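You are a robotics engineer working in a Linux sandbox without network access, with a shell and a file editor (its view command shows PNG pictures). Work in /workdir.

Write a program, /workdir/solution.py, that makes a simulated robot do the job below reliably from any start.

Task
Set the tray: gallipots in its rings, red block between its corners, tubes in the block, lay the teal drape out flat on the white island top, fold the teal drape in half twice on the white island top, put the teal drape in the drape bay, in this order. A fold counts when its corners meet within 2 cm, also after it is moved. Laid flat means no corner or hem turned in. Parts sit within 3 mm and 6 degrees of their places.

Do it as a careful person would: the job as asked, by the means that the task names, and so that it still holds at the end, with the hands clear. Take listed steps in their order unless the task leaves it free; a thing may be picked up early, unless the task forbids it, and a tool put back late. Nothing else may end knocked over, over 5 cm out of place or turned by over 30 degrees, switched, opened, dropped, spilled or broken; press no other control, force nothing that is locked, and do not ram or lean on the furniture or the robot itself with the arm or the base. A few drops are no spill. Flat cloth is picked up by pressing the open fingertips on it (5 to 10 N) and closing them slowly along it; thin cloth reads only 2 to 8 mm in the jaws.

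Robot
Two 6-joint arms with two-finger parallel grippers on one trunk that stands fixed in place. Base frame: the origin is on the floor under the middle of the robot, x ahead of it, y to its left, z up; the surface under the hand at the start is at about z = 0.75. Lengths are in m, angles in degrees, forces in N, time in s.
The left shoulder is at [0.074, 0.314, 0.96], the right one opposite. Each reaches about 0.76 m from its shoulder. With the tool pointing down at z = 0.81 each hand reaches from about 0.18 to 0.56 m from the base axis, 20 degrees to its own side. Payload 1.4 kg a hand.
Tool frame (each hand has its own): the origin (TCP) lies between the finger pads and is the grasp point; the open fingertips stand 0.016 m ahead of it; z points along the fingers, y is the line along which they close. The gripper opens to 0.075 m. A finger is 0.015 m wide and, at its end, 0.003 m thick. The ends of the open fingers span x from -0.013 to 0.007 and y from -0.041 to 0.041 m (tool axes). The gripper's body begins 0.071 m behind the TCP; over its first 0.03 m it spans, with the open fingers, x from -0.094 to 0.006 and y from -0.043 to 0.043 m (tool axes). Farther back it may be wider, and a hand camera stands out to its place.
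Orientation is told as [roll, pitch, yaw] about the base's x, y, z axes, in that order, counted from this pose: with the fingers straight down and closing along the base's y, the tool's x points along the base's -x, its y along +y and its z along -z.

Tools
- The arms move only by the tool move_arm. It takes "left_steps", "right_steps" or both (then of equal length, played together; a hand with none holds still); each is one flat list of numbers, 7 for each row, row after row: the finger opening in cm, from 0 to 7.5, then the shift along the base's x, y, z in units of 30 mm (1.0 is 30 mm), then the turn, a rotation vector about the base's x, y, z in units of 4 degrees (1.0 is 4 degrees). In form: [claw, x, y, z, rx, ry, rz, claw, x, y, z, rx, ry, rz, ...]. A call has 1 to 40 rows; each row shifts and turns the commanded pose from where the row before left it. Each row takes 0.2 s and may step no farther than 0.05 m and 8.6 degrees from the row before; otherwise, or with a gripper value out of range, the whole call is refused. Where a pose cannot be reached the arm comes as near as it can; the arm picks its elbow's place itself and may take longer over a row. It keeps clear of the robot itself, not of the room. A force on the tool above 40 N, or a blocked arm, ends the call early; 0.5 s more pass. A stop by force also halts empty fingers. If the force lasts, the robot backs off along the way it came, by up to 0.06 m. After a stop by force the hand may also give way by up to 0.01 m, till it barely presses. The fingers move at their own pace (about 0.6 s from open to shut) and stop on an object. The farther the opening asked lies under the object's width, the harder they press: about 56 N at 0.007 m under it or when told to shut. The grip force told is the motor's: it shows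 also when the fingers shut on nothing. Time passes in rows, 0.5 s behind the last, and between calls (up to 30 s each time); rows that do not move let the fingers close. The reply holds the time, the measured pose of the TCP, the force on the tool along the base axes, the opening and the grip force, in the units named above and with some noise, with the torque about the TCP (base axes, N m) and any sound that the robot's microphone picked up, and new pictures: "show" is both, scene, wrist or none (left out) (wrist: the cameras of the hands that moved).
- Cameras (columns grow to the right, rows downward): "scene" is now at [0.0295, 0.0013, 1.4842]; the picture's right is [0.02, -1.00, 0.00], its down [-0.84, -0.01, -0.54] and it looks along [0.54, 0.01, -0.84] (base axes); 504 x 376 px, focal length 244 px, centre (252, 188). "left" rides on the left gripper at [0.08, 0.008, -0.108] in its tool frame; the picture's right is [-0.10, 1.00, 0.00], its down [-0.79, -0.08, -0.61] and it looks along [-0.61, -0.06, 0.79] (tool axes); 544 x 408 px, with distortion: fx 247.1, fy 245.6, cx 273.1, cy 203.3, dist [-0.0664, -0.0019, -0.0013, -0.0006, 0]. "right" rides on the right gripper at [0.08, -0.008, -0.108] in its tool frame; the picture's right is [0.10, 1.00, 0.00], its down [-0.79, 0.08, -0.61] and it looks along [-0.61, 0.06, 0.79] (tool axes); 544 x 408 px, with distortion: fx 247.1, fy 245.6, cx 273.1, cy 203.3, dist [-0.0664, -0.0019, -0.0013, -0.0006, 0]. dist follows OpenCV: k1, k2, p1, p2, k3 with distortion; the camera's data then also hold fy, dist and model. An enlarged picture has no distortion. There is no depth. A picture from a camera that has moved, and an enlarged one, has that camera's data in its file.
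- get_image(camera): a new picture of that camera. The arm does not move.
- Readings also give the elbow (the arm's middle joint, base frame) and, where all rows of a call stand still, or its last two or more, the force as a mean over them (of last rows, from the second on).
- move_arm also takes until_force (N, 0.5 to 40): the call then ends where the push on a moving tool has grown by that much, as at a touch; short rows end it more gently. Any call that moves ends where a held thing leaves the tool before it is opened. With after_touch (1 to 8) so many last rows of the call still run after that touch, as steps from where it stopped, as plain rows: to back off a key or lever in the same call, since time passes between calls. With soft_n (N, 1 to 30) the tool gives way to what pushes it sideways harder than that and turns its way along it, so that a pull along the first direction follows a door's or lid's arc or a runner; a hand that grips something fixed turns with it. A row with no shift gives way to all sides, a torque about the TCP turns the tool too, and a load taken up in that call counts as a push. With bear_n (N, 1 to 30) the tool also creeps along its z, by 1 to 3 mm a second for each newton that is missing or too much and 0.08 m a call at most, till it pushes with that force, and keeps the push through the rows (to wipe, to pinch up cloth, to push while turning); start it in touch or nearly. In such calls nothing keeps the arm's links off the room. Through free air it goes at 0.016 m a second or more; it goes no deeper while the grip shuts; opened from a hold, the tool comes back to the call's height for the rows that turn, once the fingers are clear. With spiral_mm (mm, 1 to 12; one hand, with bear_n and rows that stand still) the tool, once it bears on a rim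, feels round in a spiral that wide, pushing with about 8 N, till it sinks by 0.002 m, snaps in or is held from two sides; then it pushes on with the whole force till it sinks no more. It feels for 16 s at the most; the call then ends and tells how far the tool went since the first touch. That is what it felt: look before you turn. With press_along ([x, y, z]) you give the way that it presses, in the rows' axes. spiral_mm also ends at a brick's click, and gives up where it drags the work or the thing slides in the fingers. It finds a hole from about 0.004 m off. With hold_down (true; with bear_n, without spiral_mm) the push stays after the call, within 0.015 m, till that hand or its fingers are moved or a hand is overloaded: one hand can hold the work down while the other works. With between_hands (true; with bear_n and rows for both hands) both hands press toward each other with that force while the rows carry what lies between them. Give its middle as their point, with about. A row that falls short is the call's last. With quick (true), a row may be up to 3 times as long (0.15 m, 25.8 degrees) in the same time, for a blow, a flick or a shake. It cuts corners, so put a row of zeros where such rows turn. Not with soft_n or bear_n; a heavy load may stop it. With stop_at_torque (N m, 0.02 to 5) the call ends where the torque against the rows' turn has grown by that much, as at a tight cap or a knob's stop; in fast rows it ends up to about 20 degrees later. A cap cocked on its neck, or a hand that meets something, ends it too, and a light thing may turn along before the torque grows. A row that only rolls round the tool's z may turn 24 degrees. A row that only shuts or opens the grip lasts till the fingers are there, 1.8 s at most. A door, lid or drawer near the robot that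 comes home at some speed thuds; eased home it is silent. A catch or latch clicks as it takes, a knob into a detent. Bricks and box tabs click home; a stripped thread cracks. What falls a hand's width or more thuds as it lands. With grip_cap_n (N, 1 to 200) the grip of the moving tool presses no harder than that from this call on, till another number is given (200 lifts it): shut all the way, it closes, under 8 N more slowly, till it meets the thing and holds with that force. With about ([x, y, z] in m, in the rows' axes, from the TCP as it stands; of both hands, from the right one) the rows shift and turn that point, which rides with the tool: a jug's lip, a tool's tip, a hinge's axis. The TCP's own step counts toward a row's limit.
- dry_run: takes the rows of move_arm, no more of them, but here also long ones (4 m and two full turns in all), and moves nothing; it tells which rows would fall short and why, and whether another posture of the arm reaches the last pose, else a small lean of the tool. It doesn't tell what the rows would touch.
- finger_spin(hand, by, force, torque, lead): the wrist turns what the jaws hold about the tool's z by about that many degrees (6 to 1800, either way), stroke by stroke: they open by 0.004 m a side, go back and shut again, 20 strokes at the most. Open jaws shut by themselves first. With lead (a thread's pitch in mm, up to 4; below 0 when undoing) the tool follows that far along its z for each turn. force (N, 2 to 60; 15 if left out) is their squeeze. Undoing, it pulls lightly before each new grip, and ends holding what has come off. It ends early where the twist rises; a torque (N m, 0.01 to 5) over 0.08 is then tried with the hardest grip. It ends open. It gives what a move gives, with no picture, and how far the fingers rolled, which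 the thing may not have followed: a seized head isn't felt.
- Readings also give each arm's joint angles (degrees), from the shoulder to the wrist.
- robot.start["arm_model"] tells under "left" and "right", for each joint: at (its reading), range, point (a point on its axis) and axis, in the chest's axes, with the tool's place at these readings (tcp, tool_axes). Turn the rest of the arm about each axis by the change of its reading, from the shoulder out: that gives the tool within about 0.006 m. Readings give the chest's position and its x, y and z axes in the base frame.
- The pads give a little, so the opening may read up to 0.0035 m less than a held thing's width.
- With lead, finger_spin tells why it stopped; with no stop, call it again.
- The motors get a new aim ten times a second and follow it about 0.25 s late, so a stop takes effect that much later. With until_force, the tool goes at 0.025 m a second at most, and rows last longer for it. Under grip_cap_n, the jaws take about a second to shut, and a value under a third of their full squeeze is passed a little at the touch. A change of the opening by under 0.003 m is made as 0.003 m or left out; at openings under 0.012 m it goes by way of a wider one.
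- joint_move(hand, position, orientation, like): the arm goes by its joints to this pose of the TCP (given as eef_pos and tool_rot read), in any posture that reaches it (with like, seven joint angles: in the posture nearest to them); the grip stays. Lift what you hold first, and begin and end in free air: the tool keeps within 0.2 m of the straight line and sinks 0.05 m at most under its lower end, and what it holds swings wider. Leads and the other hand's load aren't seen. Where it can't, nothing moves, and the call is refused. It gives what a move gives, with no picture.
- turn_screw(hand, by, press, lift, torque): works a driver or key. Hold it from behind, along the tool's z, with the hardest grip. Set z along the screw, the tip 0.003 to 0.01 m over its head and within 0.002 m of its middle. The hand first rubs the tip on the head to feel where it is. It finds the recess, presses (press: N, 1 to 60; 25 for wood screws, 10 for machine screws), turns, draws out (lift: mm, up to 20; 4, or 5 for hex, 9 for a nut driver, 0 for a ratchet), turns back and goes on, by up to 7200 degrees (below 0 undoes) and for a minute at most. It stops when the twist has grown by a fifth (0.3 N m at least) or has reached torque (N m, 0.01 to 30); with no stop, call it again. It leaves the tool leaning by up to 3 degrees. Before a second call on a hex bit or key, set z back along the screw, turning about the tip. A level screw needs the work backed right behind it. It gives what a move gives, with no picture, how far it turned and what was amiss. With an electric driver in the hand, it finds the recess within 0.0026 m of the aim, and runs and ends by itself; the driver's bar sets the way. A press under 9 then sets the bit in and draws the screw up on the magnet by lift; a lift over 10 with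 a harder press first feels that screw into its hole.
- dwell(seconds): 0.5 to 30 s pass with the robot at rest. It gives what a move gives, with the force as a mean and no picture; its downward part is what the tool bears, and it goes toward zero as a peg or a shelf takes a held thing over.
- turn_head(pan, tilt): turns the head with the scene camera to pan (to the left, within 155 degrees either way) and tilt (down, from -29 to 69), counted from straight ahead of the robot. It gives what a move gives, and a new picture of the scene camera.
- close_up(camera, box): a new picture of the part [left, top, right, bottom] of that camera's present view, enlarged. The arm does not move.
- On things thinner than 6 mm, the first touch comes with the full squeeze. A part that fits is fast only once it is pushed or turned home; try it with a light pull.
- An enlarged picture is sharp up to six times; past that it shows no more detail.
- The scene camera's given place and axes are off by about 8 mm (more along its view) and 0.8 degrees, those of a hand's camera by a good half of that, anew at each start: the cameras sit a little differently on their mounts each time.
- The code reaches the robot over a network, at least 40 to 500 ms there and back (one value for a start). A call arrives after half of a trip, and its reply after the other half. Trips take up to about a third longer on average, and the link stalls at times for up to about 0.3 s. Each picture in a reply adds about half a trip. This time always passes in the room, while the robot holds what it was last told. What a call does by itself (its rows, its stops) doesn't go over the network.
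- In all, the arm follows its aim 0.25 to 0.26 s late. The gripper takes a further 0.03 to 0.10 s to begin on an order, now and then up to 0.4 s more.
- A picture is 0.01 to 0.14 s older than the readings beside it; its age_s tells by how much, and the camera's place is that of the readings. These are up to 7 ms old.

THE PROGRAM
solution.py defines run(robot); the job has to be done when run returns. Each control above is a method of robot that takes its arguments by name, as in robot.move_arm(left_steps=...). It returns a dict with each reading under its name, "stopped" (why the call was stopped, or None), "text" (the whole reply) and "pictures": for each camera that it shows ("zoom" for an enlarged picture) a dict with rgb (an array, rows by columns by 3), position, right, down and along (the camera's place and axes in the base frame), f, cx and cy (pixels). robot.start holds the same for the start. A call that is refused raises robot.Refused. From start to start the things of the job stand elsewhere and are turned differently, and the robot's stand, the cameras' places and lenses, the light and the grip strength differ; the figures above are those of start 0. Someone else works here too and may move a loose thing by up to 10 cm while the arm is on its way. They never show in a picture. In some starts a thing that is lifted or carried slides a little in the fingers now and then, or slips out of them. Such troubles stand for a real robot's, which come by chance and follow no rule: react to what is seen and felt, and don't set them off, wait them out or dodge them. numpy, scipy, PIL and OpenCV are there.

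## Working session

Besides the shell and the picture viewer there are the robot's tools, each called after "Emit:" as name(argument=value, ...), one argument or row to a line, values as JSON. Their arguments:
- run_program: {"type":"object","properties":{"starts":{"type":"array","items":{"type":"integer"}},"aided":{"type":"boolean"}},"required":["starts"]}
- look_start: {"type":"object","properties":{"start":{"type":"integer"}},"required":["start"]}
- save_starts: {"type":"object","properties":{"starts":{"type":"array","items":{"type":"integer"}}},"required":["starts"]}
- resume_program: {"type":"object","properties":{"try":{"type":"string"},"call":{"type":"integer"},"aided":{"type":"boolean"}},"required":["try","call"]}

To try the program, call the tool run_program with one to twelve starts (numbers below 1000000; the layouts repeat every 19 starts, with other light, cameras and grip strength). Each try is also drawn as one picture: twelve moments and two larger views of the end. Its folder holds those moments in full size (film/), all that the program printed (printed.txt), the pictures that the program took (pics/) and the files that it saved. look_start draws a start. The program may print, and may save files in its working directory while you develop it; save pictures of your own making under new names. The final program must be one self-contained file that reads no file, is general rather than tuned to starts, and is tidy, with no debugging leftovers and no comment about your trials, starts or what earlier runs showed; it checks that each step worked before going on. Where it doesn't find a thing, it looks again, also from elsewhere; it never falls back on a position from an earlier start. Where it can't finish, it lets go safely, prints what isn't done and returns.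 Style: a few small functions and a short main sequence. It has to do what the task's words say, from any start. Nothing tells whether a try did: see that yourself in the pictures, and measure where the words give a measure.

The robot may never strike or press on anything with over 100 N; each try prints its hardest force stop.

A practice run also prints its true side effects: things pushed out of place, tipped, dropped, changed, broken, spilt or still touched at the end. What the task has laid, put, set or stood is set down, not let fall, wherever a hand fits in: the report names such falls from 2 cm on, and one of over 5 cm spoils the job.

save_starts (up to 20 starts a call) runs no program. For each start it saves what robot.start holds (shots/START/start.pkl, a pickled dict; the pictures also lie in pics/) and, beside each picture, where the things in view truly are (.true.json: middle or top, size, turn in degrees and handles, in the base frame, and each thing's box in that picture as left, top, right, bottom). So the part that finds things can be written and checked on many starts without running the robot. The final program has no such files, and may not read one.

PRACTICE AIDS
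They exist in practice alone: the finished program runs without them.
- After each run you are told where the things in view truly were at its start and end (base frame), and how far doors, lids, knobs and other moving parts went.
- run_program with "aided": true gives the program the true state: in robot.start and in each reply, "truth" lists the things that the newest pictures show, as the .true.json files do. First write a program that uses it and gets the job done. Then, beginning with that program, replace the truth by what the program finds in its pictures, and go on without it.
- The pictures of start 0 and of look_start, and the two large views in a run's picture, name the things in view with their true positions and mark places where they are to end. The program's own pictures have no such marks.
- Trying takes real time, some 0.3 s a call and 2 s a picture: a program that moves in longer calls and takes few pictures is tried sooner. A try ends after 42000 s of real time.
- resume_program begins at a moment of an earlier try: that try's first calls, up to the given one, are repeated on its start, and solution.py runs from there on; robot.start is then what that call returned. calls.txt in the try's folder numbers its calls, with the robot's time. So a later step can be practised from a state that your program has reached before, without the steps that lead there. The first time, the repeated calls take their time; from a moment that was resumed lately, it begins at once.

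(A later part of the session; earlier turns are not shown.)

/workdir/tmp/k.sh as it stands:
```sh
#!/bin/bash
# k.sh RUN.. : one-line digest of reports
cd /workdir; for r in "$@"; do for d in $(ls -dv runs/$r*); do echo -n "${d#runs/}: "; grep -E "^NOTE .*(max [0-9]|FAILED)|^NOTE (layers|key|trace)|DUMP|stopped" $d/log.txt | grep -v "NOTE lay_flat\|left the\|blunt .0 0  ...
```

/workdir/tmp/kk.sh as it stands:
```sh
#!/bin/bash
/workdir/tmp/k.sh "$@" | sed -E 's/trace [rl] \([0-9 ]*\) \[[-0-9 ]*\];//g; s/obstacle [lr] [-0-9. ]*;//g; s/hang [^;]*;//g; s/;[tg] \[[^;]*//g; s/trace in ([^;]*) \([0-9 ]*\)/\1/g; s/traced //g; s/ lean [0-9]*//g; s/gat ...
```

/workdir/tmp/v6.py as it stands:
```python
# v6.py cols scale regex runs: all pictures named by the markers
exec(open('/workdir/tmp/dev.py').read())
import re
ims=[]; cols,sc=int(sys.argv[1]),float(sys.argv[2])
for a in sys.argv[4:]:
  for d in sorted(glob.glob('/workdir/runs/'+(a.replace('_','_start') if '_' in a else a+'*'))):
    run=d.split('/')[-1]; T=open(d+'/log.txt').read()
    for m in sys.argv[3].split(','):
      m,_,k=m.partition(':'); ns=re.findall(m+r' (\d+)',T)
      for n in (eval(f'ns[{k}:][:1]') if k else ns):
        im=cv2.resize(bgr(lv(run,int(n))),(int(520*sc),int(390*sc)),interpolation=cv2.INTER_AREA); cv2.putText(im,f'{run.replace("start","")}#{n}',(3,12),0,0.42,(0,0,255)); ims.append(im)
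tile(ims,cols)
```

Emit:
run_program(
  starts=[150,151,152,153,154,155,156,157,158,159,160,145],
  aided=true,
)

```text
start 150: the program ran to its end; ended at 530 s after 262 calls; force stops 0; side effects: none; picture: runs/140_start150/film.png
truly, at the start (base frame, m): steel gallipot middle [0.27, 0.384, 0.765], turned -102.0 degrees; steel gallipot middle [0.338, 0.396, 0.765], turned 77.0 degrees; red tube block middle [0.433, 0.363, 0.764], turned -89.0 degrees; flushing tube middle [0.504, 0.361, 0.794], turned -74.0 degrees; flushing tube middle [0.546, 0.373, 0.794], turned -74.0 degrees; teal drape middle [0.376, -0.252, 0.756], its own corners [[0.3, -0.092, 0.751], [0.216, -0.435, 0.751], [0.434, -0.387, 0.751], [0.516, -0.061, 0.751]], 48% lying open; white island top top [0.475, -0.165, 0.75], turned -90.0 degrees; drape bay top [0.486, 0.18, 0.754], turned -90.0 degrees; transfer tray middle [0.428, 0.18, 0.76], turned -90.0 degrees; white tube stand middle [0.525, 0.367, 0.763], turned -74.0 degrees; island labels drawer middle [0.36, 0.115, 0.617], slid to 0.0 (shut 0.0, open 0.361)
truly, at the end (base frame, m): steel gallipot middle [0.27, 0.384, 0.765], turned -102.0 degrees; steel gallipot middle [0.338, 0.396, 0.765], turned 77.0 degrees; red tube block middle [0.433, 0.363, 0.764], turned -89.0 degrees; flushing tube middle [0.504, 0.361, 0.794], turned -74.0 degrees; flushing tube middle [0.546, 0.373, 0.794], turned -74.0 degrees; teal drape middle [0.495, 0.182, 0.759], its own corners [[0.582, 0.085, 0.757], [0.579, 0.075, 0.755], [0.569, 0.078, 0.761], [0.579, 0.09, 0.755]], 27% lying open; white island top top [0.475, -0.165, 0.75], turned -90.0 degrees; drape bay top [0.486, 0.18, 0.754], turned -90.0 degrees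; island denuding drawer middle [0.36, -0.495, 0.617], slid to 0.0 (shut 0.0, open 0.361); yellow carry incubator lid middle [0.329, -0.905, 0.913], turned to -0.0 degrees (shut 0.0, open 95.0); white tube stand middle [0.525, 0.367, 0.763], turned -74.0 degrees; yellow carry incubator middle [0.34, -0.905, 0.838], turned 90.0 degrees
truly, parts that move: island labels drawer slides from 0 (shut) to 361 (open) mm: 0 at the start, 0 to 0 on the way, 0 at the end; island denuding drawer slides from 0 (shut) to 361 (open) mm: 0 at the start, 0 to 0 on the way, 0 at the end; yellow carry incubator lid turns from 0 (shut) to 95 (open) degrees: -0 at the start, -0 to -0 on the way, -0 at the end; island tissue drawer slides from 0 (shut) to 361 (open) mm: 0 at the start, 0 to 0 on the way, 0 at the end; island blocks drawer slides from 0 (shut) to 361 (open) mm: 0 at the start, 0 to 0 on the way, 0 at the end; island fourth cable flap turns from 0 (shut) to 95 (open) degrees: -0 at the start, -0 to -0 on the way, -0 at the end; island third cable flap turns from 0 (shut) to 95 (open) degrees: -0 at the start, -0 to -0 on the way, -0 at the end

start 151: the program ran to its end; ended at 446 s after 265 calls; force stops 0; side effects: none; picture: runs/140_start151/film.png
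truly, at the start (base frame, m): steel gallipot middle [0.264, 0.394, 0.765], turned 2.0 degrees; steel gallipot middle [0.339, 0.383, 0.765], turned -96.0 degrees; red tube block middle [0.463, 0.364, 0.764], turned -113.0 degrees; flushing tube middle [0.559, 0.379, 0.794], turned -73.0 degrees; flushing tube middle [0.601, 0.392, 0.794], turned -73.0 degrees; teal drape middle [0.411, -0.253, 0.756], its own corners [[0.267, -0.152, 0.751], [0.363, -0.491, 0.751], [0.529, -0.342, 0.751], [0.439, -0.018, 0.751]], 48% lying open; white island top top [0.475, -0.165, 0.75], turned -90.0 degrees; drape bay top [0.486, 0.18, 0.754], turned -90.0 degrees; transfer tray middle [0.428, 0.18, 0.76], turned -90.0 degrees; island labels drawer middle [0.36, 0.115, 0.617], slid to 0.0 (shut 0.0, open 0.361)
truly, at the end (base frame, m): steel gallipot middle [0.264, 0.394, 0.765], turned 2.0 degrees; steel gallipot middle [0.339, 0.383, 0.765], turned -96.0 degrees; red tube block middle [0.463, 0.364, 0.764], turned -113.0 degrees; flushing tube middle [0.559, 0.379, 0.794], turned -73.0 degrees; flushing tube middle [0.601, 0.392, 0.794], turned -73.0 degrees; teal drape middle [0.494, 0.192, 0.759], its own corners [[0.584, 0.096, 0.757], [0.59, 0.103, 0.757], [0.583, 0.097, 0.761], [0.58, 0.093, 0.755]], 26% lying open; white island top top [0.475, -0.165, 0.75], turned -90.0 degrees; drape bay top [0.486, 0.18, 0.754], turned -90.0 degrees; island denuding drawer middle [0.36, -0.495, 0.617], slid to 0.0 (shut 0.0, open 0.361); yellow carry incubator lid middle [0.329, -0.905, 0.913], turned to -0.0 degrees (shut 0.0, open 95.0); yellow carry incubator middle [0.34, -0.905, 0.838], turned 90.0 degrees
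truly, parts that move: island labels drawer slides from 0 (shut) to 361 (open) mm: 0 at the start, 0 to 0 on the way, 0 at the end; island denuding drawer slides from 0 (shut) to 361 (open) mm: 0 at the start, 0 to 0 on the way, 0 at the end; yellow carry incubator lid turns from 0 (shut) to 95 (open) degrees: -0 at the start, -0 to -0 on the way, -0 at the end; island tissue drawer slides from 0 (shut) to 361 (open) mm: 0 at the start, 0 to 0 on the way, 0 at the end; island blocks drawer slides from 0 (shut) to 361 (open) mm: 0 at the start, 0 to 0 on the way, 0 at the end; island third cable flap turns from 0 (shut) to 95 (open) degrees: -0 at the start, -0 to -0 on the way, -0 at the end; island fourth cable flap turns from 0 (shut) to 95 (open) degrees: -0 at the start, -0 to -0 on the way, -0 at the end

start 152: the program ran to its end; ended at 443 s after 262 calls; force stops 0; side effects: none; picture: runs/140_start152/film.png
truly, at the start (base frame, m): steel gallipot middle [0.287, 0.375, 0.765], turned -32.0 degrees; steel gallipot middle [0.36, 0.375, 0.765], turned -90.0 degrees; red tube block middle [0.425, 0.362, 0.764], turned -100.0 degrees; flushing tube middle [0.519, 0.37, 0.794], turned -107.0 degrees; flushing tube middle [0.561, 0.357, 0.794], turned -107.0 degrees; teal drape middle [0.434, -0.245, 0.756], its own corners [[0.354, -0.088, 0.751], [0.28, -0.433, 0.751], [0.496, -0.38, 0.751], [0.569, -0.05, 0.751]], 48% lying open; white island top top [0.475, -0.165, 0.75], turned -90.0 degrees; drape bay top [0.486, 0.18, 0.754], turned -90.0 degrees; transfer tray middle [0.428, 0.18, 0.76], turned -90.0 degrees; island labels drawer middle [0.36, 0.115, 0.617], slid to 0.0 (shut 0.0, open 0.361); white tube stand middle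 [0.54, 0.363, 0.763], turned -107.0 degrees
truly, at the end (base frame, m): steel gallipot middle [0.287, 0.375, 0.765], turned -32.0 degrees; steel gallipot middle [0.36, 0.375, 0.765], turned -90.0 degrees; red tube block middle [0.425, 0.362, 0.764], turned -100.0 degrees; flushing tube middle [0.519, 0.37, 0.794], turned -107.0 degrees; flushing tube middle [0.561, 0.357, 0.794], turned -107.0 degrees; teal drape middle [0.487, 0.193, 0.76], its own corners [[0.57, 0.088, 0.756], [0.578, 0.102, 0.758], [0.563, 0.091, 0.761], [0.571, 0.093, 0.755]], 25% lying open; white island top top [0.475, -0.165, 0.75], turned -90.0 degrees; drape bay top [0.486, 0.18, 0.754], turned -90.0 degrees; island denuding drawer middle [0.36, -0.495, 0.617], slid to 0.0 (shut 0.0, open 0.361); yellow carry incubator lid middle [0.329, -0.905, 0.913], turned to -0.0 degrees (shut 0.0, open 95.0); yellow carry incubator middle [0.34, -0.905, 0.838], turned 90.0 degrees; white tube stand middle [0.54, 0.363, 0.763], turned -107.0 degrees
truly, parts that move: island labels drawer slides from 0 (shut) to 361 (open) mm: 0 at the start, 0 to 0 on the way, 0 at the end; island denuding drawer slides from 0 (shut) to 361 (open) mm: 0 at the start, 0 to 0 on the way, 0 at the end; yellow carry incubator lid turns from 0 (shut) to 95 (open) degrees: -0 at the start, -0 to -0 on the way, -0 at the end; island tissue drawer slides from 0 (shut) to 361 (open) mm: 0 at the start, 0 to 0 on the way, 0 at the end; yellow carry incubator power switch turns from -11 (shut) to 11 (open) degrees: -11 at the start, -11 to -11 on the way, -11 at the end; island fourth cable flap turns from 0 (shut) to 95 (open) degrees: -0 at the start, -0 to -0 on the way, -0 at the end; island blocks drawer slides from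 0 (shut) to 361 (open) mm: 0 at the start, 0 to 0 on the way, 0 at the end; island third cable flap turns from 0 (shut) to 95 (open) degrees: -0 at the start, -0 to -0 on the way, -0 at the end

start 153: the program ran to its end; ended at 462 s after 253 calls; force stops 0; side effects: none; picture: runs/140_start153/film.png
truly, at the start (base frame, m): steel gallipot middle [0.282, 0.377, 0.765], turned 84.0 degrees; steel gallipot middle [0.344, 0.351, 0.765], turned -84.0 degrees; red tube block middle [0.429, 0.376, 0.764], turned -93.0 degrees; flushing tube middle [0.496, 0.386, 0.794], turned -88.0 degrees; flushing tube middle [0.54, 0.387, 0.794], turned -88.0 degrees; teal drape middle [0.413, -0.225, 0.756], its own corners [[0.325, -0.072, 0.751], [0.269, -0.42, 0.751], [0.482, -0.356, 0.751], [0.538, -0.023, 0.752]], 47% lying open; white island top top [0.475, -0.165, 0.75], turned -90.0 degrees; drape bay top [0.486, 0.18, 0.754], turned -90.0 degrees; transfer tray middle [0.428, 0.18, 0.76], turned -90.0 degrees; white tube stand middle [0.518, 0.387, 0.763], turned -88.0 degrees; island labels drawer middle [0.36, 0.115, 0.617], slid to 0.0 (shut 0.0, open 0.361)
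truly, at the end (base frame, m): steel gallipot middle [0.282, 0.377, 0.765], turned 84.0 degrees; steel gallipot middle [0.344, 0.351, 0.765], turned -84.0 degrees; red tube block middle [0.429, 0.376, 0.764], turned -93.0 degrees; flushing tube middle [0.496, 0.386, 0.794], turned -88.0 degrees; flushing tube middle [0.54, 0.387, 0.794], turned -88.0 degrees; teal drape middle [0.476, 0.184, 0.759], its own corners [[0.549, 0.081, 0.757], [0.55, 0.068, 0.755], [0.541, 0.074, 0.761], [0.545, 0.082, 0.755]], 26% lying open; white island top top [0.475, -0.165, 0.75], turned -90.0 degrees; drape bay top [0.486, 0.18, 0.754], turned -90.0 degrees; island denuding drawer middle [0.36, -0.495, 0.617], slid to 0.0 (shut 0.0, open 0.361); yellow carry incubator lid middle [0.329, -0.905, 0.913], turned to -0.0 degrees (shut 0.0, open 95.0); white tube stand middle [0.518, 0.387, 0.763], turned -88.0 degrees; yellow carry incubator middle [0.34, -0.905, 0.838], turned 90.0 degrees
truly, parts that move: island labels drawer slides from 0 (shut) to 361 (open) mm: 0 at the start, 0 to 0 on the way, 0 at the end; island denuding drawer slides from 0 (shut) to 361 (open) mm: 0 at the start, 0 to 0 on the way, 0 at the end; yellow carry incubator lid turns from 0 (shut) to 95 (open) degrees: -0 at the start, -0 to -0 on the way, -0 at the end; island tissue drawer slides from 0 (shut) to 361 (open) mm: 0 at the start, 0 to 0 on the way, 0 at the end; island blocks drawer slides from 0 (shut) to 361 (open) mm: 0 at the start, 0 to 0 on the way, 0 at the end; island fourth cable flap turns from 0 (shut) to 95 (open) degrees: -0 at the start, -0 to -0 on the way, -0 at the end; island third cable flap turns from 0 (shut) to 95 (open) degrees: -0 at the start, -0 to -0 on the way, -0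 at the end

start 154: the program ran to its end; ended at 470 s after 272 calls; force stops 0; side effects: none; picture: runs/140_start154/film.png
truly, at the start (base frame, m): steel gallipot middle [0.286, 0.352, 0.765], turned -104.0 degrees; steel gallipot middle [0.37, 0.327, 0.765], turned -84.0 degrees; red tube block middle [0.484, 0.326, 0.764], turned -111.0 degrees; flushing tube middle [0.573, 0.314, 0.794], turned -62.0 degrees; flushing tube middle [0.612, 0.335, 0.794], turned -62.0 degrees; teal drape middle [0.353, -0.274, 0.756], its own corners [[0.236, -0.142, 0.751], [0.249, -0.494, 0.751], [0.446, -0.39, 0.751], [0.435, -0.053, 0.751]], 48% lying open; white island top top [0.475, -0.215, 0.75], turned -90.0 degrees; drape bay top [0.486, 0.13, 0.754], turned -90.0 degrees; transfer tray middle [0.428, 0.13, 0.76], turned -90.0 degrees; island labels drawer middle [0.36, 0.065, 0.617], slid to 0.0 (shut 0.0, open 0.361); white tube stand middle [0.593, 0.324, 0.763], turned -62.0 degrees
truly, at the end (base frame, m): steel gallipot middle [0.286, 0.352, 0.765], turned -104.0 degrees; steel gallipot middle [0.37, 0.327, 0.765], turned -84.0 degrees; red tube block middle [0.484, 0.326, 0.764], turned -111.0 degrees; flushing tube middle [0.573, 0.314, 0.794], turned -62.0 degrees; flushing tube middle [0.612, 0.335, 0.794], turned -62.0 degrees; teal drape middle [0.488, 0.134, 0.76], its own corners [[0.571, 0.035, 0.757], [0.572, 0.03, 0.758], [0.561, 0.026, 0.759], [0.572, 0.038, 0.755]], 26% lying open; white island top top [0.475, -0.215, 0.75], turned -90.0 degrees; drape bay top [0.486, 0.13, 0.754], turned -90.0 degrees; island denuding drawer middle [0.36, -0.545, 0.617], slid to 0.0 (shut 0.0, open 0.361)
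truly, parts that move: island labels drawer slides from 0 (shut) to 361 (open) mm: 0 at the start, 0 to 0 on the way, 0 at the end; island denuding drawer slides from 0 (shut) to 361 (open) mm: 0 at the start, 0 to 0 on the way, 0 at the end; yellow carry incubator lid turns from 0 (shut) to 95 (open) degrees: -0 at the start, -0 to -0 on the way, -0 at the end; island tissue drawer slides from 0 (shut) to 361 (open) mm: 0 at the start, 0 to 0 on the way, 0 at the end; island blocks drawer slides from 0 (shut) to 361 (open) mm: 0 at the start, 0 to 0 on the way, 0 at the end; island fourth cable flap turns from 0 (shut) to 95 (open) degrees: -0 at the start, -0 to -0 on the way, -0 at the end; island third cable flap turns from 0 (shut) to 95 (open) degrees: -0 at the start, -0 to -0 on the way, -0 at the end

start 155: the program ran to its end; ended at 442 s after 261 calls; force stops 0; side effects: none; picture: runs/140_start155/film.png
truly, at the start (base frame, m): steel gallipot middle [0.314, 0.423, 0.765], turned 122.0 degrees; steel gallipot middle [0.399, 0.449, 0.765], turned -63.0 degrees; red tube block middle [0.531, 0.421, 0.764], turned -99.0 degrees; flushing tube middle [0.629, 0.447, 0.794], turned -86.0 degrees; flushing tube middle [0.673, 0.45, 0.794], turned -86.0 degrees; teal drape middle [0.429, -0.178, 0.756], its own corners [[0.363, -0.015, 0.751], [0.259, -0.352, 0.751], [0.479, -0.318, 0.751], [0.58, 0.004, 0.751]], 47% lying open; white island top top [0.525, -0.115, 0.75], turned -90.0 degrees; drape bay top [0.536, 0.23, 0.754], turned -90.0 degrees; transfer tray middle [0.478, 0.23, 0.76], turned -90.0 degrees; island labels drawer middle [0.41, 0.165, 0.617], slid to 0.0 (shut 0.0, open 0.361)
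truly, at the end (base frame, m): steel gallipot middle [0.314, 0.423, 0.765], turned 122.0 degrees; steel gallipot middle [0.399, 0.449, 0.765], turned -63.0 degrees; red tube block middle [0.531, 0.421, 0.764], turned -99.0 degrees; flushing tube middle [0.629, 0.447, 0.794], turned -86.0 degrees; flushing tube middle [0.673, 0.45, 0.794], turned -86.0 degrees; teal drape middle [0.535, 0.25, 0.76], its own corners [[0.619, 0.151, 0.756], [0.618, 0.147, 0.758], [0.612, 0.148, 0.76], [0.613, 0.145, 0.755]], 24% lying open; white island top top [0.525, -0.115, 0.75], turned -90.0 degrees; drape bay top [0.536, 0.23, 0.754], turned -90.0 degrees; yellow carry incubator lid middle [0.379, -0.855, 0.913], turned to -0.0 degrees (shut 0.0, open 95.0); yellow carry incubator middle [0.39, -0.855, 0.838], turned 90.0 degrees; island denuding drawer middle [0.41, -0.445, 0.617], slid to 0.0 (shut 0.0, open 0.361); yellow carry incubator power switch middle [0.522, -0.793, 0.807], turned to -11.0 degrees (shut -11.0, open 11.0); yellow carry incubator latch middle [0.497, -0.855, 0.933], turned to 0.0 degrees (shut 0.0, open 90.0); transfer tray middle [0.478, 0.23, 0.76], turned -90.0 degrees
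truly, parts that move: island labels drawer slides from 0 (shut) to 361 (open) mm: 0 at the start, 0 to 0 on the way, 0 at the end; island denuding drawer slides from 0 (shut) to 361 (open) mm: 0 at the start, 0 to 0 on the way, 0 at the end; yellow carry incubator lid turns from 0 (shut) to 95 (open) degrees: -0 at the start, -0 to -0 on the way, -0 at the end; island tissue drawer slides from 0 (shut) to 361 (open) mm: 0 at the start, 0 to 0 on the way, 0 at the end; island blocks drawer slides from 0 (shut) to 361 (open) mm: 0 at the start, 0 to 0 on the way, 0 at the end; yellow carry incubator latch turns from 0 (shut) to 90 (open) degrees: 0 at the start, 0 to 0 on the way, 0 at the end; yellow carry incubator power switch turns from -11 (shut) to 11 (open) degrees: -11 at the start, -11 to -11 on the way, -11 at the end; island fourth cable flap turns from 0 (shut) to 95 (open) degrees: -0 at the start, -0 to -0 on the way, -0 at the end

start 156: the program ran to its end; ended at 478 s after 260 calls; force stops 0; side effects: none; picture: runs/140_start156/film.png
truly, at the start (base frame, m): steel gallipot middle [0.306, 0.308, 0.765], turned -158.0 degrees; steel gallipot middle [0.438, 0.328, 0.765], turned -105.0 degrees; red tube block middle [0.497, 0.331, 0.764], turned -91.0 degrees; flushing tube middle [0.553, 0.345, 0.794], turned -90.0 degrees; flushing tube middle [0.597, 0.345, 0.794], turned -90.0 degrees; teal drape middle [0.443, -0.259, 0.756], its own corners [[0.305, -0.148, 0.751], [0.378, -0.493, 0.751], [0.554, -0.357, 0.751], [0.486, -0.026, 0.751]], 47% lying open; white island top top [0.525, -0.215, 0.75], turned -90.0 degrees; drape bay top [0.536, 0.13, 0.754], turned -90.0 degrees; transfer tray middle [0.478, 0.13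, 0.76], turned -90.0 degrees; island labels drawer middle [0.41, 0.065, 0.617], slid to 0.0 (shut 0.0, open 0.361); white tube stand middle [0.575, 0.345, 0.763], turned -90.0 degrees
truly, at the end (base frame, m): steel gallipot middle [0.306, 0.308, 0.765], turned -158.0 degrees; steel gallipot middle [0.438, 0.328, 0.765], turned -105.0 degrees; red tube block middle [0.497, 0.331, 0.764], turned -91.0 degrees; flushing tube middle [0.553, 0.345, 0.794], turned -90.0 degrees; flushing tube middle [0.597, 0.345, 0.794], turned -90.0 degrees; teal drape middle [0.537, 0.136, 0.76], its own corners [[0.621, 0.035, 0.756], [0.62, 0.029, 0.758], [0.61, 0.03, 0.761], [0.616, 0.034, 0.755]], 25% lying open; white island top top [0.525, -0.215, 0.75], turned -90.0 degrees; drape bay top [0.536, 0.13, 0.754], turned -90.0 degrees; island denuding drawer middle [0.41, -0.545, 0.617], slid to 0.0 (shut 0.0, open 0.361)
truly, parts that move: island labels drawer slides from 0 (shut) to 361 (open) mm: 0 at the start, 0 to 0 on the way, 0 at the end; island denuding drawer slides from 0 (shut) to 361 (open) mm: 0 at the start, 0 to 0 on the way, 0 at the end; island tissue drawer slides from 0 (shut) to 361 (open) mm: 0 at the start, 0 to 0 on the way, 0 at the end; island blocks drawer slides from 0 (shut) to 361 (open) mm: 0 at the start, 0 to 0 on the way, 0 at the end; island fourth cable flap turns from 0 (shut) to 95 (open) degrees: -0 at the start, -0 to -0 on the way, -0 at the end; island third cable flap turns from 0 (shut) to 95 (open) degrees: -0 at the start, -0 to -0 on the way, -0 at the end

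start 157: the program ran to its end; ended at 523 s after 260 calls; force stops 0; side effects: none; picture: runs/140_start157/film.png
truly, at the start (base frame, m): steel gallipot middle [0.297, 0.436, 0.765], turned -108.0 degrees; steel gallipot middle [0.391, 0.409, 0.765], turned -100.0 degrees; red tube block middle [0.505, 0.425, 0.764], turned -90.0 degrees; flushing tube middle [0.578, 0.427, 0.794], turned -68.0 degrees; flushing tube middle [0.619, 0.443, 0.794], turned -68.0 degrees; teal drape middle [0.461, -0.187, 0.756], its own corners [[0.399, -0.021, 0.751], [0.286, -0.355, 0.751], [0.508, -0.327, 0.751], [0.617, -0.009, 0.751]], 48% lying open; white island top top [0.525, -0.115, 0.75], turned -90.0 degrees; drape bay top [0.536, 0.23, 0.754], turned -90.0 degrees; transfer tray middle [0.478, 0.23, 0.76], turned -90.0 degrees; white tube stand middle [0.599, 0.435, 0.763], turned -68.0 degrees; island labels drawer middle [0.41, 0.165, 0.617], slid to 0.0 (shut 0.0, open 0.361)
truly, at the end (base frame, m): steel gallipot middle [0.297, 0.436, 0.765], turned -108.0 degrees; steel gallipot middle [0.391, 0.409, 0.765], turned -100.0 degrees; red tube block middle [0.505, 0.425, 0.764], turned -90.0 degrees; flushing tube middle [0.578, 0.427, 0.794], turned -68.0 degrees; flushing tube middle [0.619, 0.443, 0.794], turned -68.0 degrees; teal drape middle [0.53, 0.241, 0.761], its own corners [[0.614, 0.136, 0.757], [0.617, 0.145, 0.758], [0.604, 0.138, 0.761], [0.611, 0.134, 0.755]], 24% lying open; white island top top [0.525, -0.115, 0.75], turned -90.0 degrees; drape bay top [0.536, 0.23, 0.754], turned -90.0 degrees; yellow carry incubator lid middle [0.379, -0.855, 0.913], turned to -0.0 degrees (shut 0.0, open 95.0); island denuding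 drawer middle [0.41, -0.445, 0.617], slid to 0.0 (shut 0.0, open 0.361); yellow carry incubator middle [0.39, -0.855, 0.838], turned 90.0 degrees
truly, parts that move: island labels drawer slides from 0 (shut) to 361 (open) mm: 0 at the start, 0 to 0 on the way, 0 at the end; yellow carry incubator lid turns from 0 (shut) to 95 (open) degrees: -0 at the start, -0 to -0 on the way, -0 at the end; island denuding drawer slides from 0 (shut) to 361 (open) mm: 0 at the start, 0 to 0 on the way, 0 at the end; island tissue drawer slides from 0 (shut) to 361 (open) mm: 0 at the start, 0 to 0 on the way, 0 at the end; island fourth cable flap turns from 0 (shut) to 95 (open) degrees: -0 at the start, -0 to -0 on the way, -0 at the end; island blocks drawer slides from 0 (shut) to 361 (open) mm: 0 at the start, 0 to 0 on the way, 0 at the end; island third cable flap turns from 0 (shut) to 95 (open) degrees: -0 at the start, -0 to -0 on the way, -0 at the end

start 158: the program ran to its end; ended at 453 s after 262 calls; force stops 0; side effects: none; picture: runs/140_start158/film.png
truly, at the start (base frame, m): steel gallipot middle [0.335, 0.45, 0.765], turned -66.0 degrees; steel gallipot middle [0.407, 0.444, 0.765], turned -100.0 degrees; red tube block middle [0.478, 0.443, 0.764], turned -91.0 degrees; flushing tube middle [0.542, 0.437, 0.794], turned -93.0 degrees; flushing tube middle [0.586, 0.435, 0.794], turned -93.0 degrees; teal drape middle [0.432, -0.176, 0.756], its own corners [[0.348, -0.021, 0.751], [0.283, -0.368, 0.751], [0.497, -0.309, 0.751], [0.562, 0.022, 0.751]], 48% lying open; white island top top [0.525, -0.115, 0.75], turned -90.0 degrees; drape bay top [0.536, 0.23, 0.754], turned -90.0 degrees; transfer tray middle [0.478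, 0.23, 0.76], turned -90.0 degrees; island labels drawer middle [0.41, 0.165, 0.617], slid to 0.0 (shut 0.0, open 0.361); white tube stand middle [0.564, 0.436, 0.763], turned -93.0 degrees
truly, at the end (base frame, m): steel gallipot middle [0.335, 0.45, 0.765], turned -66.0 degrees; steel gallipot middle [0.407, 0.444, 0.765], turned -100.0 degrees; red tube block middle [0.478, 0.443, 0.764], turned -91.0 degrees; flushing tube middle [0.542, 0.437, 0.794], turned -93.0 degrees; flushing tube middle [0.586, 0.435, 0.794], turned -93.0 degrees; teal drape middle [0.532, 0.236, 0.759], its own corners [[0.604, 0.124, 0.757], [0.607, 0.13, 0.757], [0.594, 0.128, 0.76], [0.606, 0.124, 0.755]], 25% lying open; white island top top [0.525, -0.115, 0.75], turned -90.0 degrees; drape bay top [0.536, 0.23, 0.754], turned -90.0 degrees; yellow carry incubator lid middle [0.379, -0.855, 0.913], turned to -0.0 degrees (shut 0.0, open 95.0); island denuding drawer middle [0.41, -0.445, 0.617], slid to 0.0 (shut 0.0, open 0.361); yellow carry incubator middle [0.39, -0.855, 0.838], turned 90.0 degrees; white tube stand middle [0.564, 0.436, 0.763], turned -93.0 degrees
truly, parts that move: island labels drawer slides from 0 (shut) to 361 (open) mm: 0 at the start, 0 to 0 on the way, 0 at the end; island denuding drawer slides from 0 (shut) to 361 (open) mm: 0 at the start, 0 to 0 on the way, 0 at the end; yellow carry incubator lid turns from 0 (shut) to 95 (open) degrees: -0 at the start, -0 to -0 on the way, -0 at the end; island tissue drawer slides from 0 (shut) to 361 (open) mm: 0 at the start, 0 to 0 on the way, 0 at the end; island blocks drawer slides from 0 (shut) to 361 (open) mm: 0 at the start, 0 to 0 on the way, 0 at the end; island fourth cable flap turns from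 0 (shut) to 95 (open) degrees: -0 at the start, -0 to -0 on the way, -0 at the end; island third cable flap turns from 0 (shut) to 95 (open) degrees: -0 at the start, -0 to -0 on the way, -0 at the end

start 159: the program ran to its end; ended at 522 s after 249 calls; force stops 0; side effects: none; picture: runs/140_start159/film.png
truly, at the start (base frame, m): steel gallipot middle [0.292, 0.447, 0.765], turned -98.0 degrees; steel gallipot middle [0.354, 0.402, 0.765], turned -90.0 degrees; red tube block middle [0.469, 0.431, 0.764], turned -92.0 degrees; flushing tube middle [0.595, 0.449, 0.794], turned -102.0 degrees; flushing tube middle [0.638, 0.44, 0.794], turned -102.0 degrees; teal drape middle [0.428, -0.198, 0.756], its own corners [[0.322, -0.057, 0.751], [0.308, -0.41, 0.751], [0.512, -0.32, 0.751], [0.527, 0.017, 0.751]], 47% lying open; white island top top [0.525, -0.115, 0.75], turned -90.0 degrees; drape bay top [0.536, 0.23, 0.754], turned -90.0 degrees; transfer tray middle [0.478, 0.23, 0.76], turned -90.0 degrees; island labels drawer middle [0.41, 0.165, 0.617], slid to 0.0 (shut 0.0, open 0.361)
truly, at the end (base frame, m): steel gallipot middle [0.292, 0.447, 0.765], turned -98.0 degrees; steel gallipot middle [0.354, 0.402, 0.765], turned -90.0 degrees; red tube block middle [0.469, 0.431, 0.764], turned -92.0 degrees; flushing tube middle [0.595, 0.449, 0.794], turned -102.0 degrees; flushing tube middle [0.638, 0.44, 0.794], turned -102.0 degrees; teal drape middle [0.532, 0.238, 0.761], its own corners [[0.618, 0.134, 0.757], [0.615, 0.14, 0.759], [0.605, 0.132, 0.759], [0.611, 0.13, 0.755]], 25% lying open; white island top top [0.525, -0.115, 0.75], turned -90.0 degrees; drape bay top [0.536, 0.23, 0.754], turned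 -90.0 degrees; yellow carry incubator lid middle [0.379, -0.855, 0.913], turned to -0.0 degrees (shut 0.0, open 95.0); island denuding drawer middle [0.41, -0.445, 0.617], slid to 0.0 (shut 0.0, open 0.361); yellow carry incubator middle [0.39, -0.855, 0.838], turned 90.0 degrees
truly, parts that move: island labels drawer slides from 0 (shut) to 361 (open) mm: 0 at the start, 0 to 0 on the way, 0 at the end; island denuding drawer slides from 0 (shut) to 361 (open) mm: 0 at the start, 0 to 0 on the way, 0 at the end; yellow carry incubator lid turns from 0 (shut) to 95 (open) degrees: -0 at the start, -0 to -0 on the way, -0 at the end; island tissue drawer slides from 0 (shut) to 361 (open) mm: 0 at the start, 0 to 0 on the way, 0 at the end; island blocks drawer slides from 0 (shut) to 361 (open) mm: 0 at the start, 0 to 0 on the way, 0 at the end; island fourth cable flap turns from 0 (shut) to 95 (open) degrees: -0 at the start, -0 to -0 on the way, -0 at the end; island third cable flap turns from 0 (shut) to 95 (open) degrees: -0 at the start, -0 to -0 on the way, -0 at the end

start 160: the program ran to its end; ended at 513 s after 272 calls; force stops 0; side effects: none; picture: runs/140_start160/film.png
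truly, at the start (base frame, m): steel gallipot middle [0.248, 0.361, 0.765], turned -91.0 degrees; steel gallipot middle [0.371, 0.371, 0.765], turned -70.0 degrees; red tube block middle [0.494, 0.393, 0.764], turned -120.0 degrees; flushing tube middle [0.58, 0.377, 0.794], turned -67.0 degrees; flushing tube middle [0.621, 0.395, 0.794], turned -67.0 degrees; teal drape middle [0.418, -0.247, 0.756], its own corners [[0.322, -0.099, 0.751], [0.283, -0.45, 0.751], [0.492, -0.375, 0.751], [0.533, -0.041, 0.751]], 48% lying open; white island top top [0.475, -0.165, 0.75], turned -90.0 degrees; drape bay top [0.486, 0.18, 0.754], turned -90.0 degrees; transfer tray middle [0.428, 0.18, 0.76], turned -90.0 degrees; island labels drawer middle [0.36, 0.115, 0.617], slid to 0.0 (shut 0.0, open 0.361); white tube stand middle [0.6, 0.386, 0.763], turned -67.0 degrees
truly, at the end (base frame, m): steel gallipot middle [0.248, 0.361, 0.765], turned -91.0 degrees; steel gallipot middle [0.371, 0.371, 0.765], turned -70.0 degrees; red tube block middle [0.494, 0.393, 0.764], turned -120.0 degrees; flushing tube middle [0.58, 0.377, 0.794], turned -67.0 degrees; flushing tube middle [0.621, 0.395, 0.794], turned -67.0 degrees; teal drape middle [0.487, 0.176, 0.759], its own corners [[0.56, 0.076, 0.757], [0.563, 0.057, 0.755], [0.555, 0.068, 0.761], [0.559, 0.076, 0.755]], 27% lying open; white island top top [0.475, -0.165, 0.75], turned -90.0 degrees; drape bay top [0.486, 0.18, 0.754], turned -90.0 degrees; island denuding drawer middle [0.36, -0.495, 0.617], slid to 0.0 (shut 0.0, open 0.361); yellow carry incubator lid middle [0.329, -0.905, 0.913], turned to -0.0 degrees (shut 0.0, open 95.0); yellow carry incubator middle [0.34, -0.905, 0.838], turned 90.0 degrees
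truly, parts that move: island labels drawer slides from 0 (shut) to 361 (open) mm: 0 at the start, 0 to 0 on the way, 0 at the end; island denuding drawer slides from 0 (shut) to 361 (open) mm: 0 at the start, 0 to 0 on the way, 0 at the end; yellow carry incubator lid turns from 0 (shut) to 95 (open) degrees: -0 at the start, -0 to -0 on the way, -0 at the end; island tissue drawer slides from 0 (shut) to 361 (open) mm: 0 at the start, 0 to 0 on the way, 0 at the end; island blocks drawer slides from 0 (shut) to 361 (open) mm: 0 at the start, 0 to 0 on the way, 0 at the end; yellow carry incubator power switch turns from -11 (shut) to 11 (open) degrees: -11 at the start, -11 to -11 on the way, -11 at the end; island fourth cable flap turns from 0 (shut) to 95 (open) degrees: -0 at the start, -0 to -0 on the way, -0 at the end; island third cable flap turns from 0 (shut) to 95 (open) degrees: -0 at the start, -0 to -0 on the way, -0 at the end

start 145: the program ran to its end; ended at 445 s after 260 calls; force stops 0; side effects: none; picture: runs/140_start145/film.png
truly, at the start (base frame, m): steel gallipot middle [0.283, 0.428, 0.765], turned 62.0 degrees; steel gallipot middle [0.395, 0.436, 0.765], turned -93.0 degrees; red tube block middle [0.462, 0.448, 0.764], turned -90.0 degrees; flushing tube middle [0.583, 0.406, 0.794], turned -89.0 degrees; flushing tube middle [0.627, 0.407, 0.794], turned -89.0 degrees; teal drape middle [0.436, -0.18, 0.756], its own corners [[0.328, -0.041, 0.751], [0.319, -0.394, 0.751], [0.522, -0.301, 0.751], [0.532, 0.036, 0.751]], 48% lying open; white island top top [0.475, -0.115, 0.75], turned -90.0 degrees; drape bay top [0.486, 0.23, 0.754], turned -90.0 degrees; transfer tray middle [0.428, 0.23, 0.76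], turned -90.0 degrees; island labels drawer middle [0.36, 0.165, 0.617], slid to 0.0 (shut 0.0, open 0.361)
truly, at the end (base frame, m): steel gallipot middle [0.283, 0.428, 0.765], turned 62.0 degrees; steel gallipot middle [0.395, 0.436, 0.765], turned -93.0 degrees; red tube block middle [0.462, 0.448, 0.764], turned -90.0 degrees; flushing tube middle [0.583, 0.406, 0.794], turned -89.0 degrees; flushing tube middle [0.627, 0.407, 0.794], turned -89.0 degrees; teal drape middle [0.491, 0.229, 0.759], its own corners [[0.576, 0.129, 0.757], [0.576, 0.125, 0.758], [0.568, 0.126, 0.76], [0.575, 0.132, 0.755]], 27% lying open; white island top top [0.475, -0.115, 0.75], turned -90.0 degrees; drape bay top [0.486, 0.23, 0.754], turned -90.0 degrees; yellow carry incubator lid middle [0.329, -0.855, 0.913], turned to -0.0 degrees (shut 0.0, open 95.0); yellow carry incubator middle [0.34, -0.855, 0.838], turned 90.0 degrees; island denuding drawer middle [0.36, -0.445, 0.617], slid to 0.0 (shut 0.0, open 0.361); transfer tray middle [0.428, 0.23, 0.76], turned -90.0 degrees; yellow carry incubator power switch middle [0.472, -0.793, 0.807], turned to -11.0 degrees (shut -11.0, open 11.0); yellow carry incubator latch middle [0.447, -0.855, 0.933], turned to 0.0 degrees (shut 0.0, open 90.0)
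truly, parts that move: island labels drawer slides from 0 (shut) to 361 (open) mm: 0 at the start, 0 to 0 on the way, 0 at the end; island denuding drawer slides from 0 (shut) to 361 (open) mm: 0 at the start, 0 to 0 on the way, 0 at the end; yellow carry incubator lid turns from 0 (shut) to 95 (open) degrees: -0 at the start, -0 to -0 on the way, -0 at the end; yellow carry incubator latch turns from 0 (shut) to 90 (open) degrees: 0 at the start, 0 to 0 on the way, 0 at the end; island tissue drawer slides from 0 (shut) to 361 (open) mm: 0 at the start, 0 to 0 on the way, 0 at the end; island blocks drawer slides from 0 (shut) to 361 (open) mm: 0 at the start, 0 to 0 on the way, 0 at the end; island fourth cable flap turns from 0 (shut) to 95 (open) degrees: -0 at the start, -0 to -0 on the way, -0 at the end; island third cable flap turns from 0 (shut) to 95 (open) degrees: -0 at the start, -0 to -0 on the way, -0 at the end
```

```bash
cd /workdir && tmp/kk.sh 140 | sed -E 's/;[psh] \[[^;]*//g; s/;c \[[^;]*//g; s/bay [^;]*;//; s/;b \[[^;]*//; s/clearance [0-9.]*;//g'; python3 tmp/t22.py 140 | tail -12
```

```text
140_145: V 1;@21;@52;fold_once [0 0 13,3 7 15] max 16;@89;turned [0 -2 12,7 -3 15] max 16;@101;G 35 [ 8. 12.];[174 34 26];hem -8;r 23;[152 54 42];hem 18;l 23;home [5 0];home [4 1];home [-1 2];fold_again [2 -5 2,4 -8 3,0 -5 6] max 9;@209;G 31 [11. 11.];stow [1 -3 2,1 -7 3,-7 -6 5] max 10;@260;
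140_150: V 1;@21;@61;fold_once [-4 1 20,9 12 13] max 20;@96;turned [1 4 19,11 -10 13] max 19;@108;G 31 [12. 11.];[159 40 26];hem 6;r 26;[147 54 42];hem 6;l 23;home [2 -1];fold_again [4 -6 2,0 -16 0,-5 -10 6] max 15;@213;G 31 [13. 12.];stow [3 -5 2,0 -15 0,-10 -12 6] max 16;@262;
140_151: V 1;@23;@55;fold_once [-18 -6 28,3 11 16] max 33;@92;turned [-2 15 26,10 -4 16] max 30;@104;G 22 [10. 13.];[183 39 26];hem -8;r 25;[165 48 42];hem 9;l 24;home [2 6];home [0 6];home [-2 3];fold_again [3 2 2,12 11 2,9 4 5] max 16;@215;G 29 [10. 16.];stow [4 3 2,10 10 2,3 4 6] max 14;@265;
140_152: V 1;@21;@54;lip 284;[-57 -19 32,3 13 16] max 68;fold_once [2 1 12,3 13 16] max 20;@98;turned [2 -3 12,12 -3 16] max 20;@110;G 32 [13. 14.];[167 40 26];hem 3;r 24;[153 45 42];hem 13;l 24;home [0 1];fold_again [0 -7 2,10 10 2,-2 -3 6] max 19;@212;G 35 [14. 15.];stow [-1 -5 1,7 9 3,-8 -2 6] max 18;@262;
140_153: V 1;@21;@52;fold_once [-6 -1 21,8 11 11] max 21;@86;turned [1 3 19,9 -9 11] max 19;@98;G 39 [10. 9.];[175 40 26];hem -3;r 26;[144 51 42];hem 12;l 23;home [-2 2];fold_again [2 -4 2,4 -15 0,0 -7 7] max 15;@202;G 34 [15. 16.];stow [4 -1 2,5 -14 0,-4 -8 6] max 14;@253;
140_154: V 1;@21;@62;lip 273;[-62 -25 35,9 12 11] max 75;fold_once [5 -5 7,10 12 11] max 19;@106;turned [-5 -5 8,11 -10 11] max 18;@118;G 29 [10. 12.];[174 32 26];hem 2;r 25;[152 59 42];hem 8;l 23;home [3 1];fold_again [-1 -5 2,1 -13 2,-7 -13 4] max 15;@222;G 27 [10. 15.];stow [-1 -3 2,0 -8 3,-11 -12 4] max 16;@272;
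140_155: V 1;@23;@60;fold_once [-17 2 20,-2 13 17] max 26;@94;turned [3 14 20,11 2 17] max 24;@106;G 3 [10. 14.];[165 50 26];hem 0;r 27;[152 46 42];hem 10;l 24;home [3 0];fold_again [5 4 1,6 -3 2,5 -1 4] max 7;@211;G 43 [10. 14.];stow [6 6 1,5 2 3,-1 3 5] max 8;@261;
140_156: V 1;@21;@54;fold_once [-10 4 18,6 12 14] max 20;@89;turned [5 8 18,9 -7 13] max 20;@101;G 3 [10. 12.];[150 47 26];hem -3;r 25;[142 43 42];hem 11;l 23;home [2 -2];fold_again [5 0 2,5 -10 2,0 -6 7] max 11;@211;G 33 [15. 8.];stow [5 1 1,4 -5 3,-6 -4 6] max 13;@260;
140_157: V 1;@21;@52;fold_once [-5 2 17,1 8 16] max 17;@87;turned [2 4 17,6 -1 16] max 17;@99;G 3 [ 9. 12.];[178 43 26];hem -10;r 26;[151 44 42];hem 14;l 23;home [4 3];home [4 10];home [5 -2];home [6 -1];fold_again [3 -1 2,6 6 2,2 1 5] max 8;@209;G 43 [15. 18.];stow [3 2 2,6 11 3,-7 4 6] max 15;@260;
140_158: V 1;@21;@53;lip 345;[-65 -23 38,9 13 11] max 78;fold_once [-10 -7 18,10 13 11] max 21;@97;turned [-5 10 18,11 -9 11] max 21;@109;G 3 [ 8. 12.];[170 32 26];hem 4;r 26;[154 59 42];hem 7;l 26;home [6 3];home [3 0];fold_again [-3 -3 1,2 -3 2,-4 -6 5] max 8;@213;G 43 [15. 11.];stow [-2 0 2,1 6 2,-12 4 5] max 13;@262;
140_159: V 1;@23;@50;fold_once [-8 8 13,9 15 10] max 20;@85;turned [9 7 13,12 -11 11] max 19;@97;G 25 [ 9. 12.];[183 37 26];hem -4;r 25;[147 49 42];hem 10;l 25;home [1 0];fold_again [7 4 2,5 4 3,1 -3 4] max 9;@199;G 73 [14. 12.];stow [7 4 2,4 10 4,-6 2 4] max 13;@249;
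140_160: V 1;@21;@54;lip 98;[-55 -27 37,6 13 18] max 71;fold_once [3 -17 9,5 13 18] max 22;@100;turned [-15 -1 8,11 -7 17] max 21;@112;G 34 [14. 15.];[154 41 26];hem 4;r 25;[142 40 42];hem 5;l 22;home [-2 -2];fold_again [-2 -1 1,2 -20 0,0 -14 13] max 20;@219;G 23 [13. 9.];stow [1 0 2,4 -19 0,-4 -8 6] max 19;@272;
m [ 1.  -4.   2.5] [3.2 6.9 1. ] [-2.8 -2.8  3. ] [2.8 7.2 0.7]
base (np.float64(0.98), np.float64(0.99))
nostow (np.float64(0.96), np.float64(0.98))
my (np.float64(1.0), np.float64(1.0))
mx (np.float64(0.99), np.float64(1.0))
m (np.float64(1.0), np.float64(1.0))
by (np.float64(1.0), np.float64(1.0))
bx (np.float64(1.0), np.float64(1.0))
a (np.float64(0.99), np.float64(1.0))
mb (np.float64(1.0), np.float64(1.0))
mbx (np.float64(1.0), np.float64(1.0))
140 145 [ 1. -4.] [-3.5 -5. ] | 140 150 [ -4.5 -10. ] [ -6.5 -11. ] | 140 151 [9.  6.5] [4.5 5.5] | 140 152 [4. 7.] [0. 6.] | 140 153 [ 1. -9.] [ -1.5 -10.5] | 140 154 [ -2.5 -10.5] [-5.  -8.5] | 140 155 [ 3. -4.] [-1.  -0.5] | 140 156 [ 0. -8.] [-3.5 -5. ] | 140 157 [2.5 4. ] [-2.   6.5] | 140 158 [ 0.5 -3. ] [-4.5  5. ] | 140 159 [-0.5 -1.5] [-4.5  4. ] | 140 160 [  2.  -16.5] [ -0.5 -13.5] | 
```

```bash
cd /workdir && python3 tmp/t59.py 140; python3 tmp/v6.py 4 0.75 PEEKR:0 140
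```

```text
140_145 oy [13. 21. 23. 27.] my [-1. -3. -9. -7. -6.] my-oy [-14. -24. -32. -34. -33.] drift [4. 0. 0.] [6. 3. 0.] b [ 4. -3.] ox [-71. -73. -32. -32.] mx [-27.   2.] fl 12 22
140_150 oy [14. 22. 24. 23.] my [ -4.  -3.  -8. -10. -13.] my-oy [-17. -24. -32. -33. -36.] drift [2. 0. 0.] [2. 0. 1.] b [ 5. -6.] ox [-70. -70. -29. -27.] mx [-19.  -2.] fl 14 25
140_151 oy [ 9. 30. 17. 22.] my [ 5. 14. -0.  6.  8.] my-oy [ -4. -16. -18. -17. -14.] drift [-7.  0.  2.] [7. 2. 6.] b [3. 7.] ox [-73. -74. -29. -29.] mx [-23.  10.] fl 7 16
140_152 oy [10. 11. 22. 24.] my [-2.  1.  2.  3.  4.] my-oy [-12. -10. -20. -21. -20.] drift [-3.  0. -0.] [-4.  4. -1.] b [11. 14.] ox [-74. -69. -28. -25.] mx [-21.   4.] fl 12 16
140_153 oy [17. 18. 22. 19.] my [-11.  -8.  -7. -10. -11.] my-oy [-27. -26. -29. -28. -29.] drift [-1.  0.  5.] [0. 0. 2.] b [ 5. -8.] ox [-67. -70. -26. -28.] mx [-17.   3.] fl 15 23
140_154 oy [14. 27. 22. 21.] my [ -8.   0. -11. -11. -13.] my-oy [-22. -26. -33. -32. -34.] drift [-3.  0.  1.] [-7.  0.  2.] b [8. 1.] ox [-76. -68. -30. -28.] mx [-21.  -2.] fl 14 21
140_155 oy [13. 19. 23. 25.] my [-4.  0. -2. -2. -2.] my-oy [-17. -19. -25. -27. -27.] drift [-2. -0.  1.] [-1.  8.  2.] b [ 1. -2.] ox [-75. -74. -31. -27.] mx [-19.   5.] fl 15 28
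140_156 oy [36. 38. 25. 25.] my [ 12.   2. -14. -13.  -8.] my-oy [-24. -36. -39. -37. -32.] drift [6. 0. 0.] [8. 1. 0.] b [ 5. -4.] ox [-70. -74. -30. -30.] mx [-20.   3.] fl 17 31
140_157 oy [10. 20. 20. 23.] my [-4. -1. -7. -2.  4.] my-oy [-14. -21. -27. -25. -19.] drift [3. 0. 5.] [-2.  1.  5.] b [4. 5.] ox [-72. -69. -31. -29.] mx [-21.   4.] fl 16 17
140_158 oy [25. 15. 20. 22.] my [ 4. -4. -4. -1. -5.] my-oy [-22. -19. -24. -22. -26.] drift [3. 1. 0.] [3. 5. 0.] b [6. 3.] ox [-68. -76. -33. -28.] mx [-18.  -1.] fl 12 17
140_159 oy [15. 20. 24. 25.] my [-9. -6. -4. -1.  1.] my-oy [-24. -25. -27. -26. -25.] drift [3. 1. 0.] [2. 4. 1.] b [3. 7.] ox [-64. -69. -28. -30.] mx [-21.   3.] fl 13 27
140_160 oy [ 9. 27. 26. 25.] my [-13.  -1. -10. -13. -17.] my-oy [-22. -28. -36. -38. -42.] drift [-7.  0.  0.] [-11.   1.   0.] b [ 3. -6.] ox [-74. -63. -26. -26.] mx [-18.   3.] fl 21 33
[-27.2 -27.3 -28.2 -27.7  30.9  29.8  13.9  23.1   0.8] [11.5  9.2  7.5  9.   3.6  3.2  3.1  5.8  6.3]
[[-0.6 -0.7 -0.7 -0.6 -0.5 -0.5  1.   0.7 -0.5]
 [-0.7 -0.7 -0.7 -0.7 -0.1 -0.3  0.7  1.  -0.6]
 [ 0.8  0.8  0.8  0.8  0.2  0.3 -0.5 -0.6  1. ]]
```

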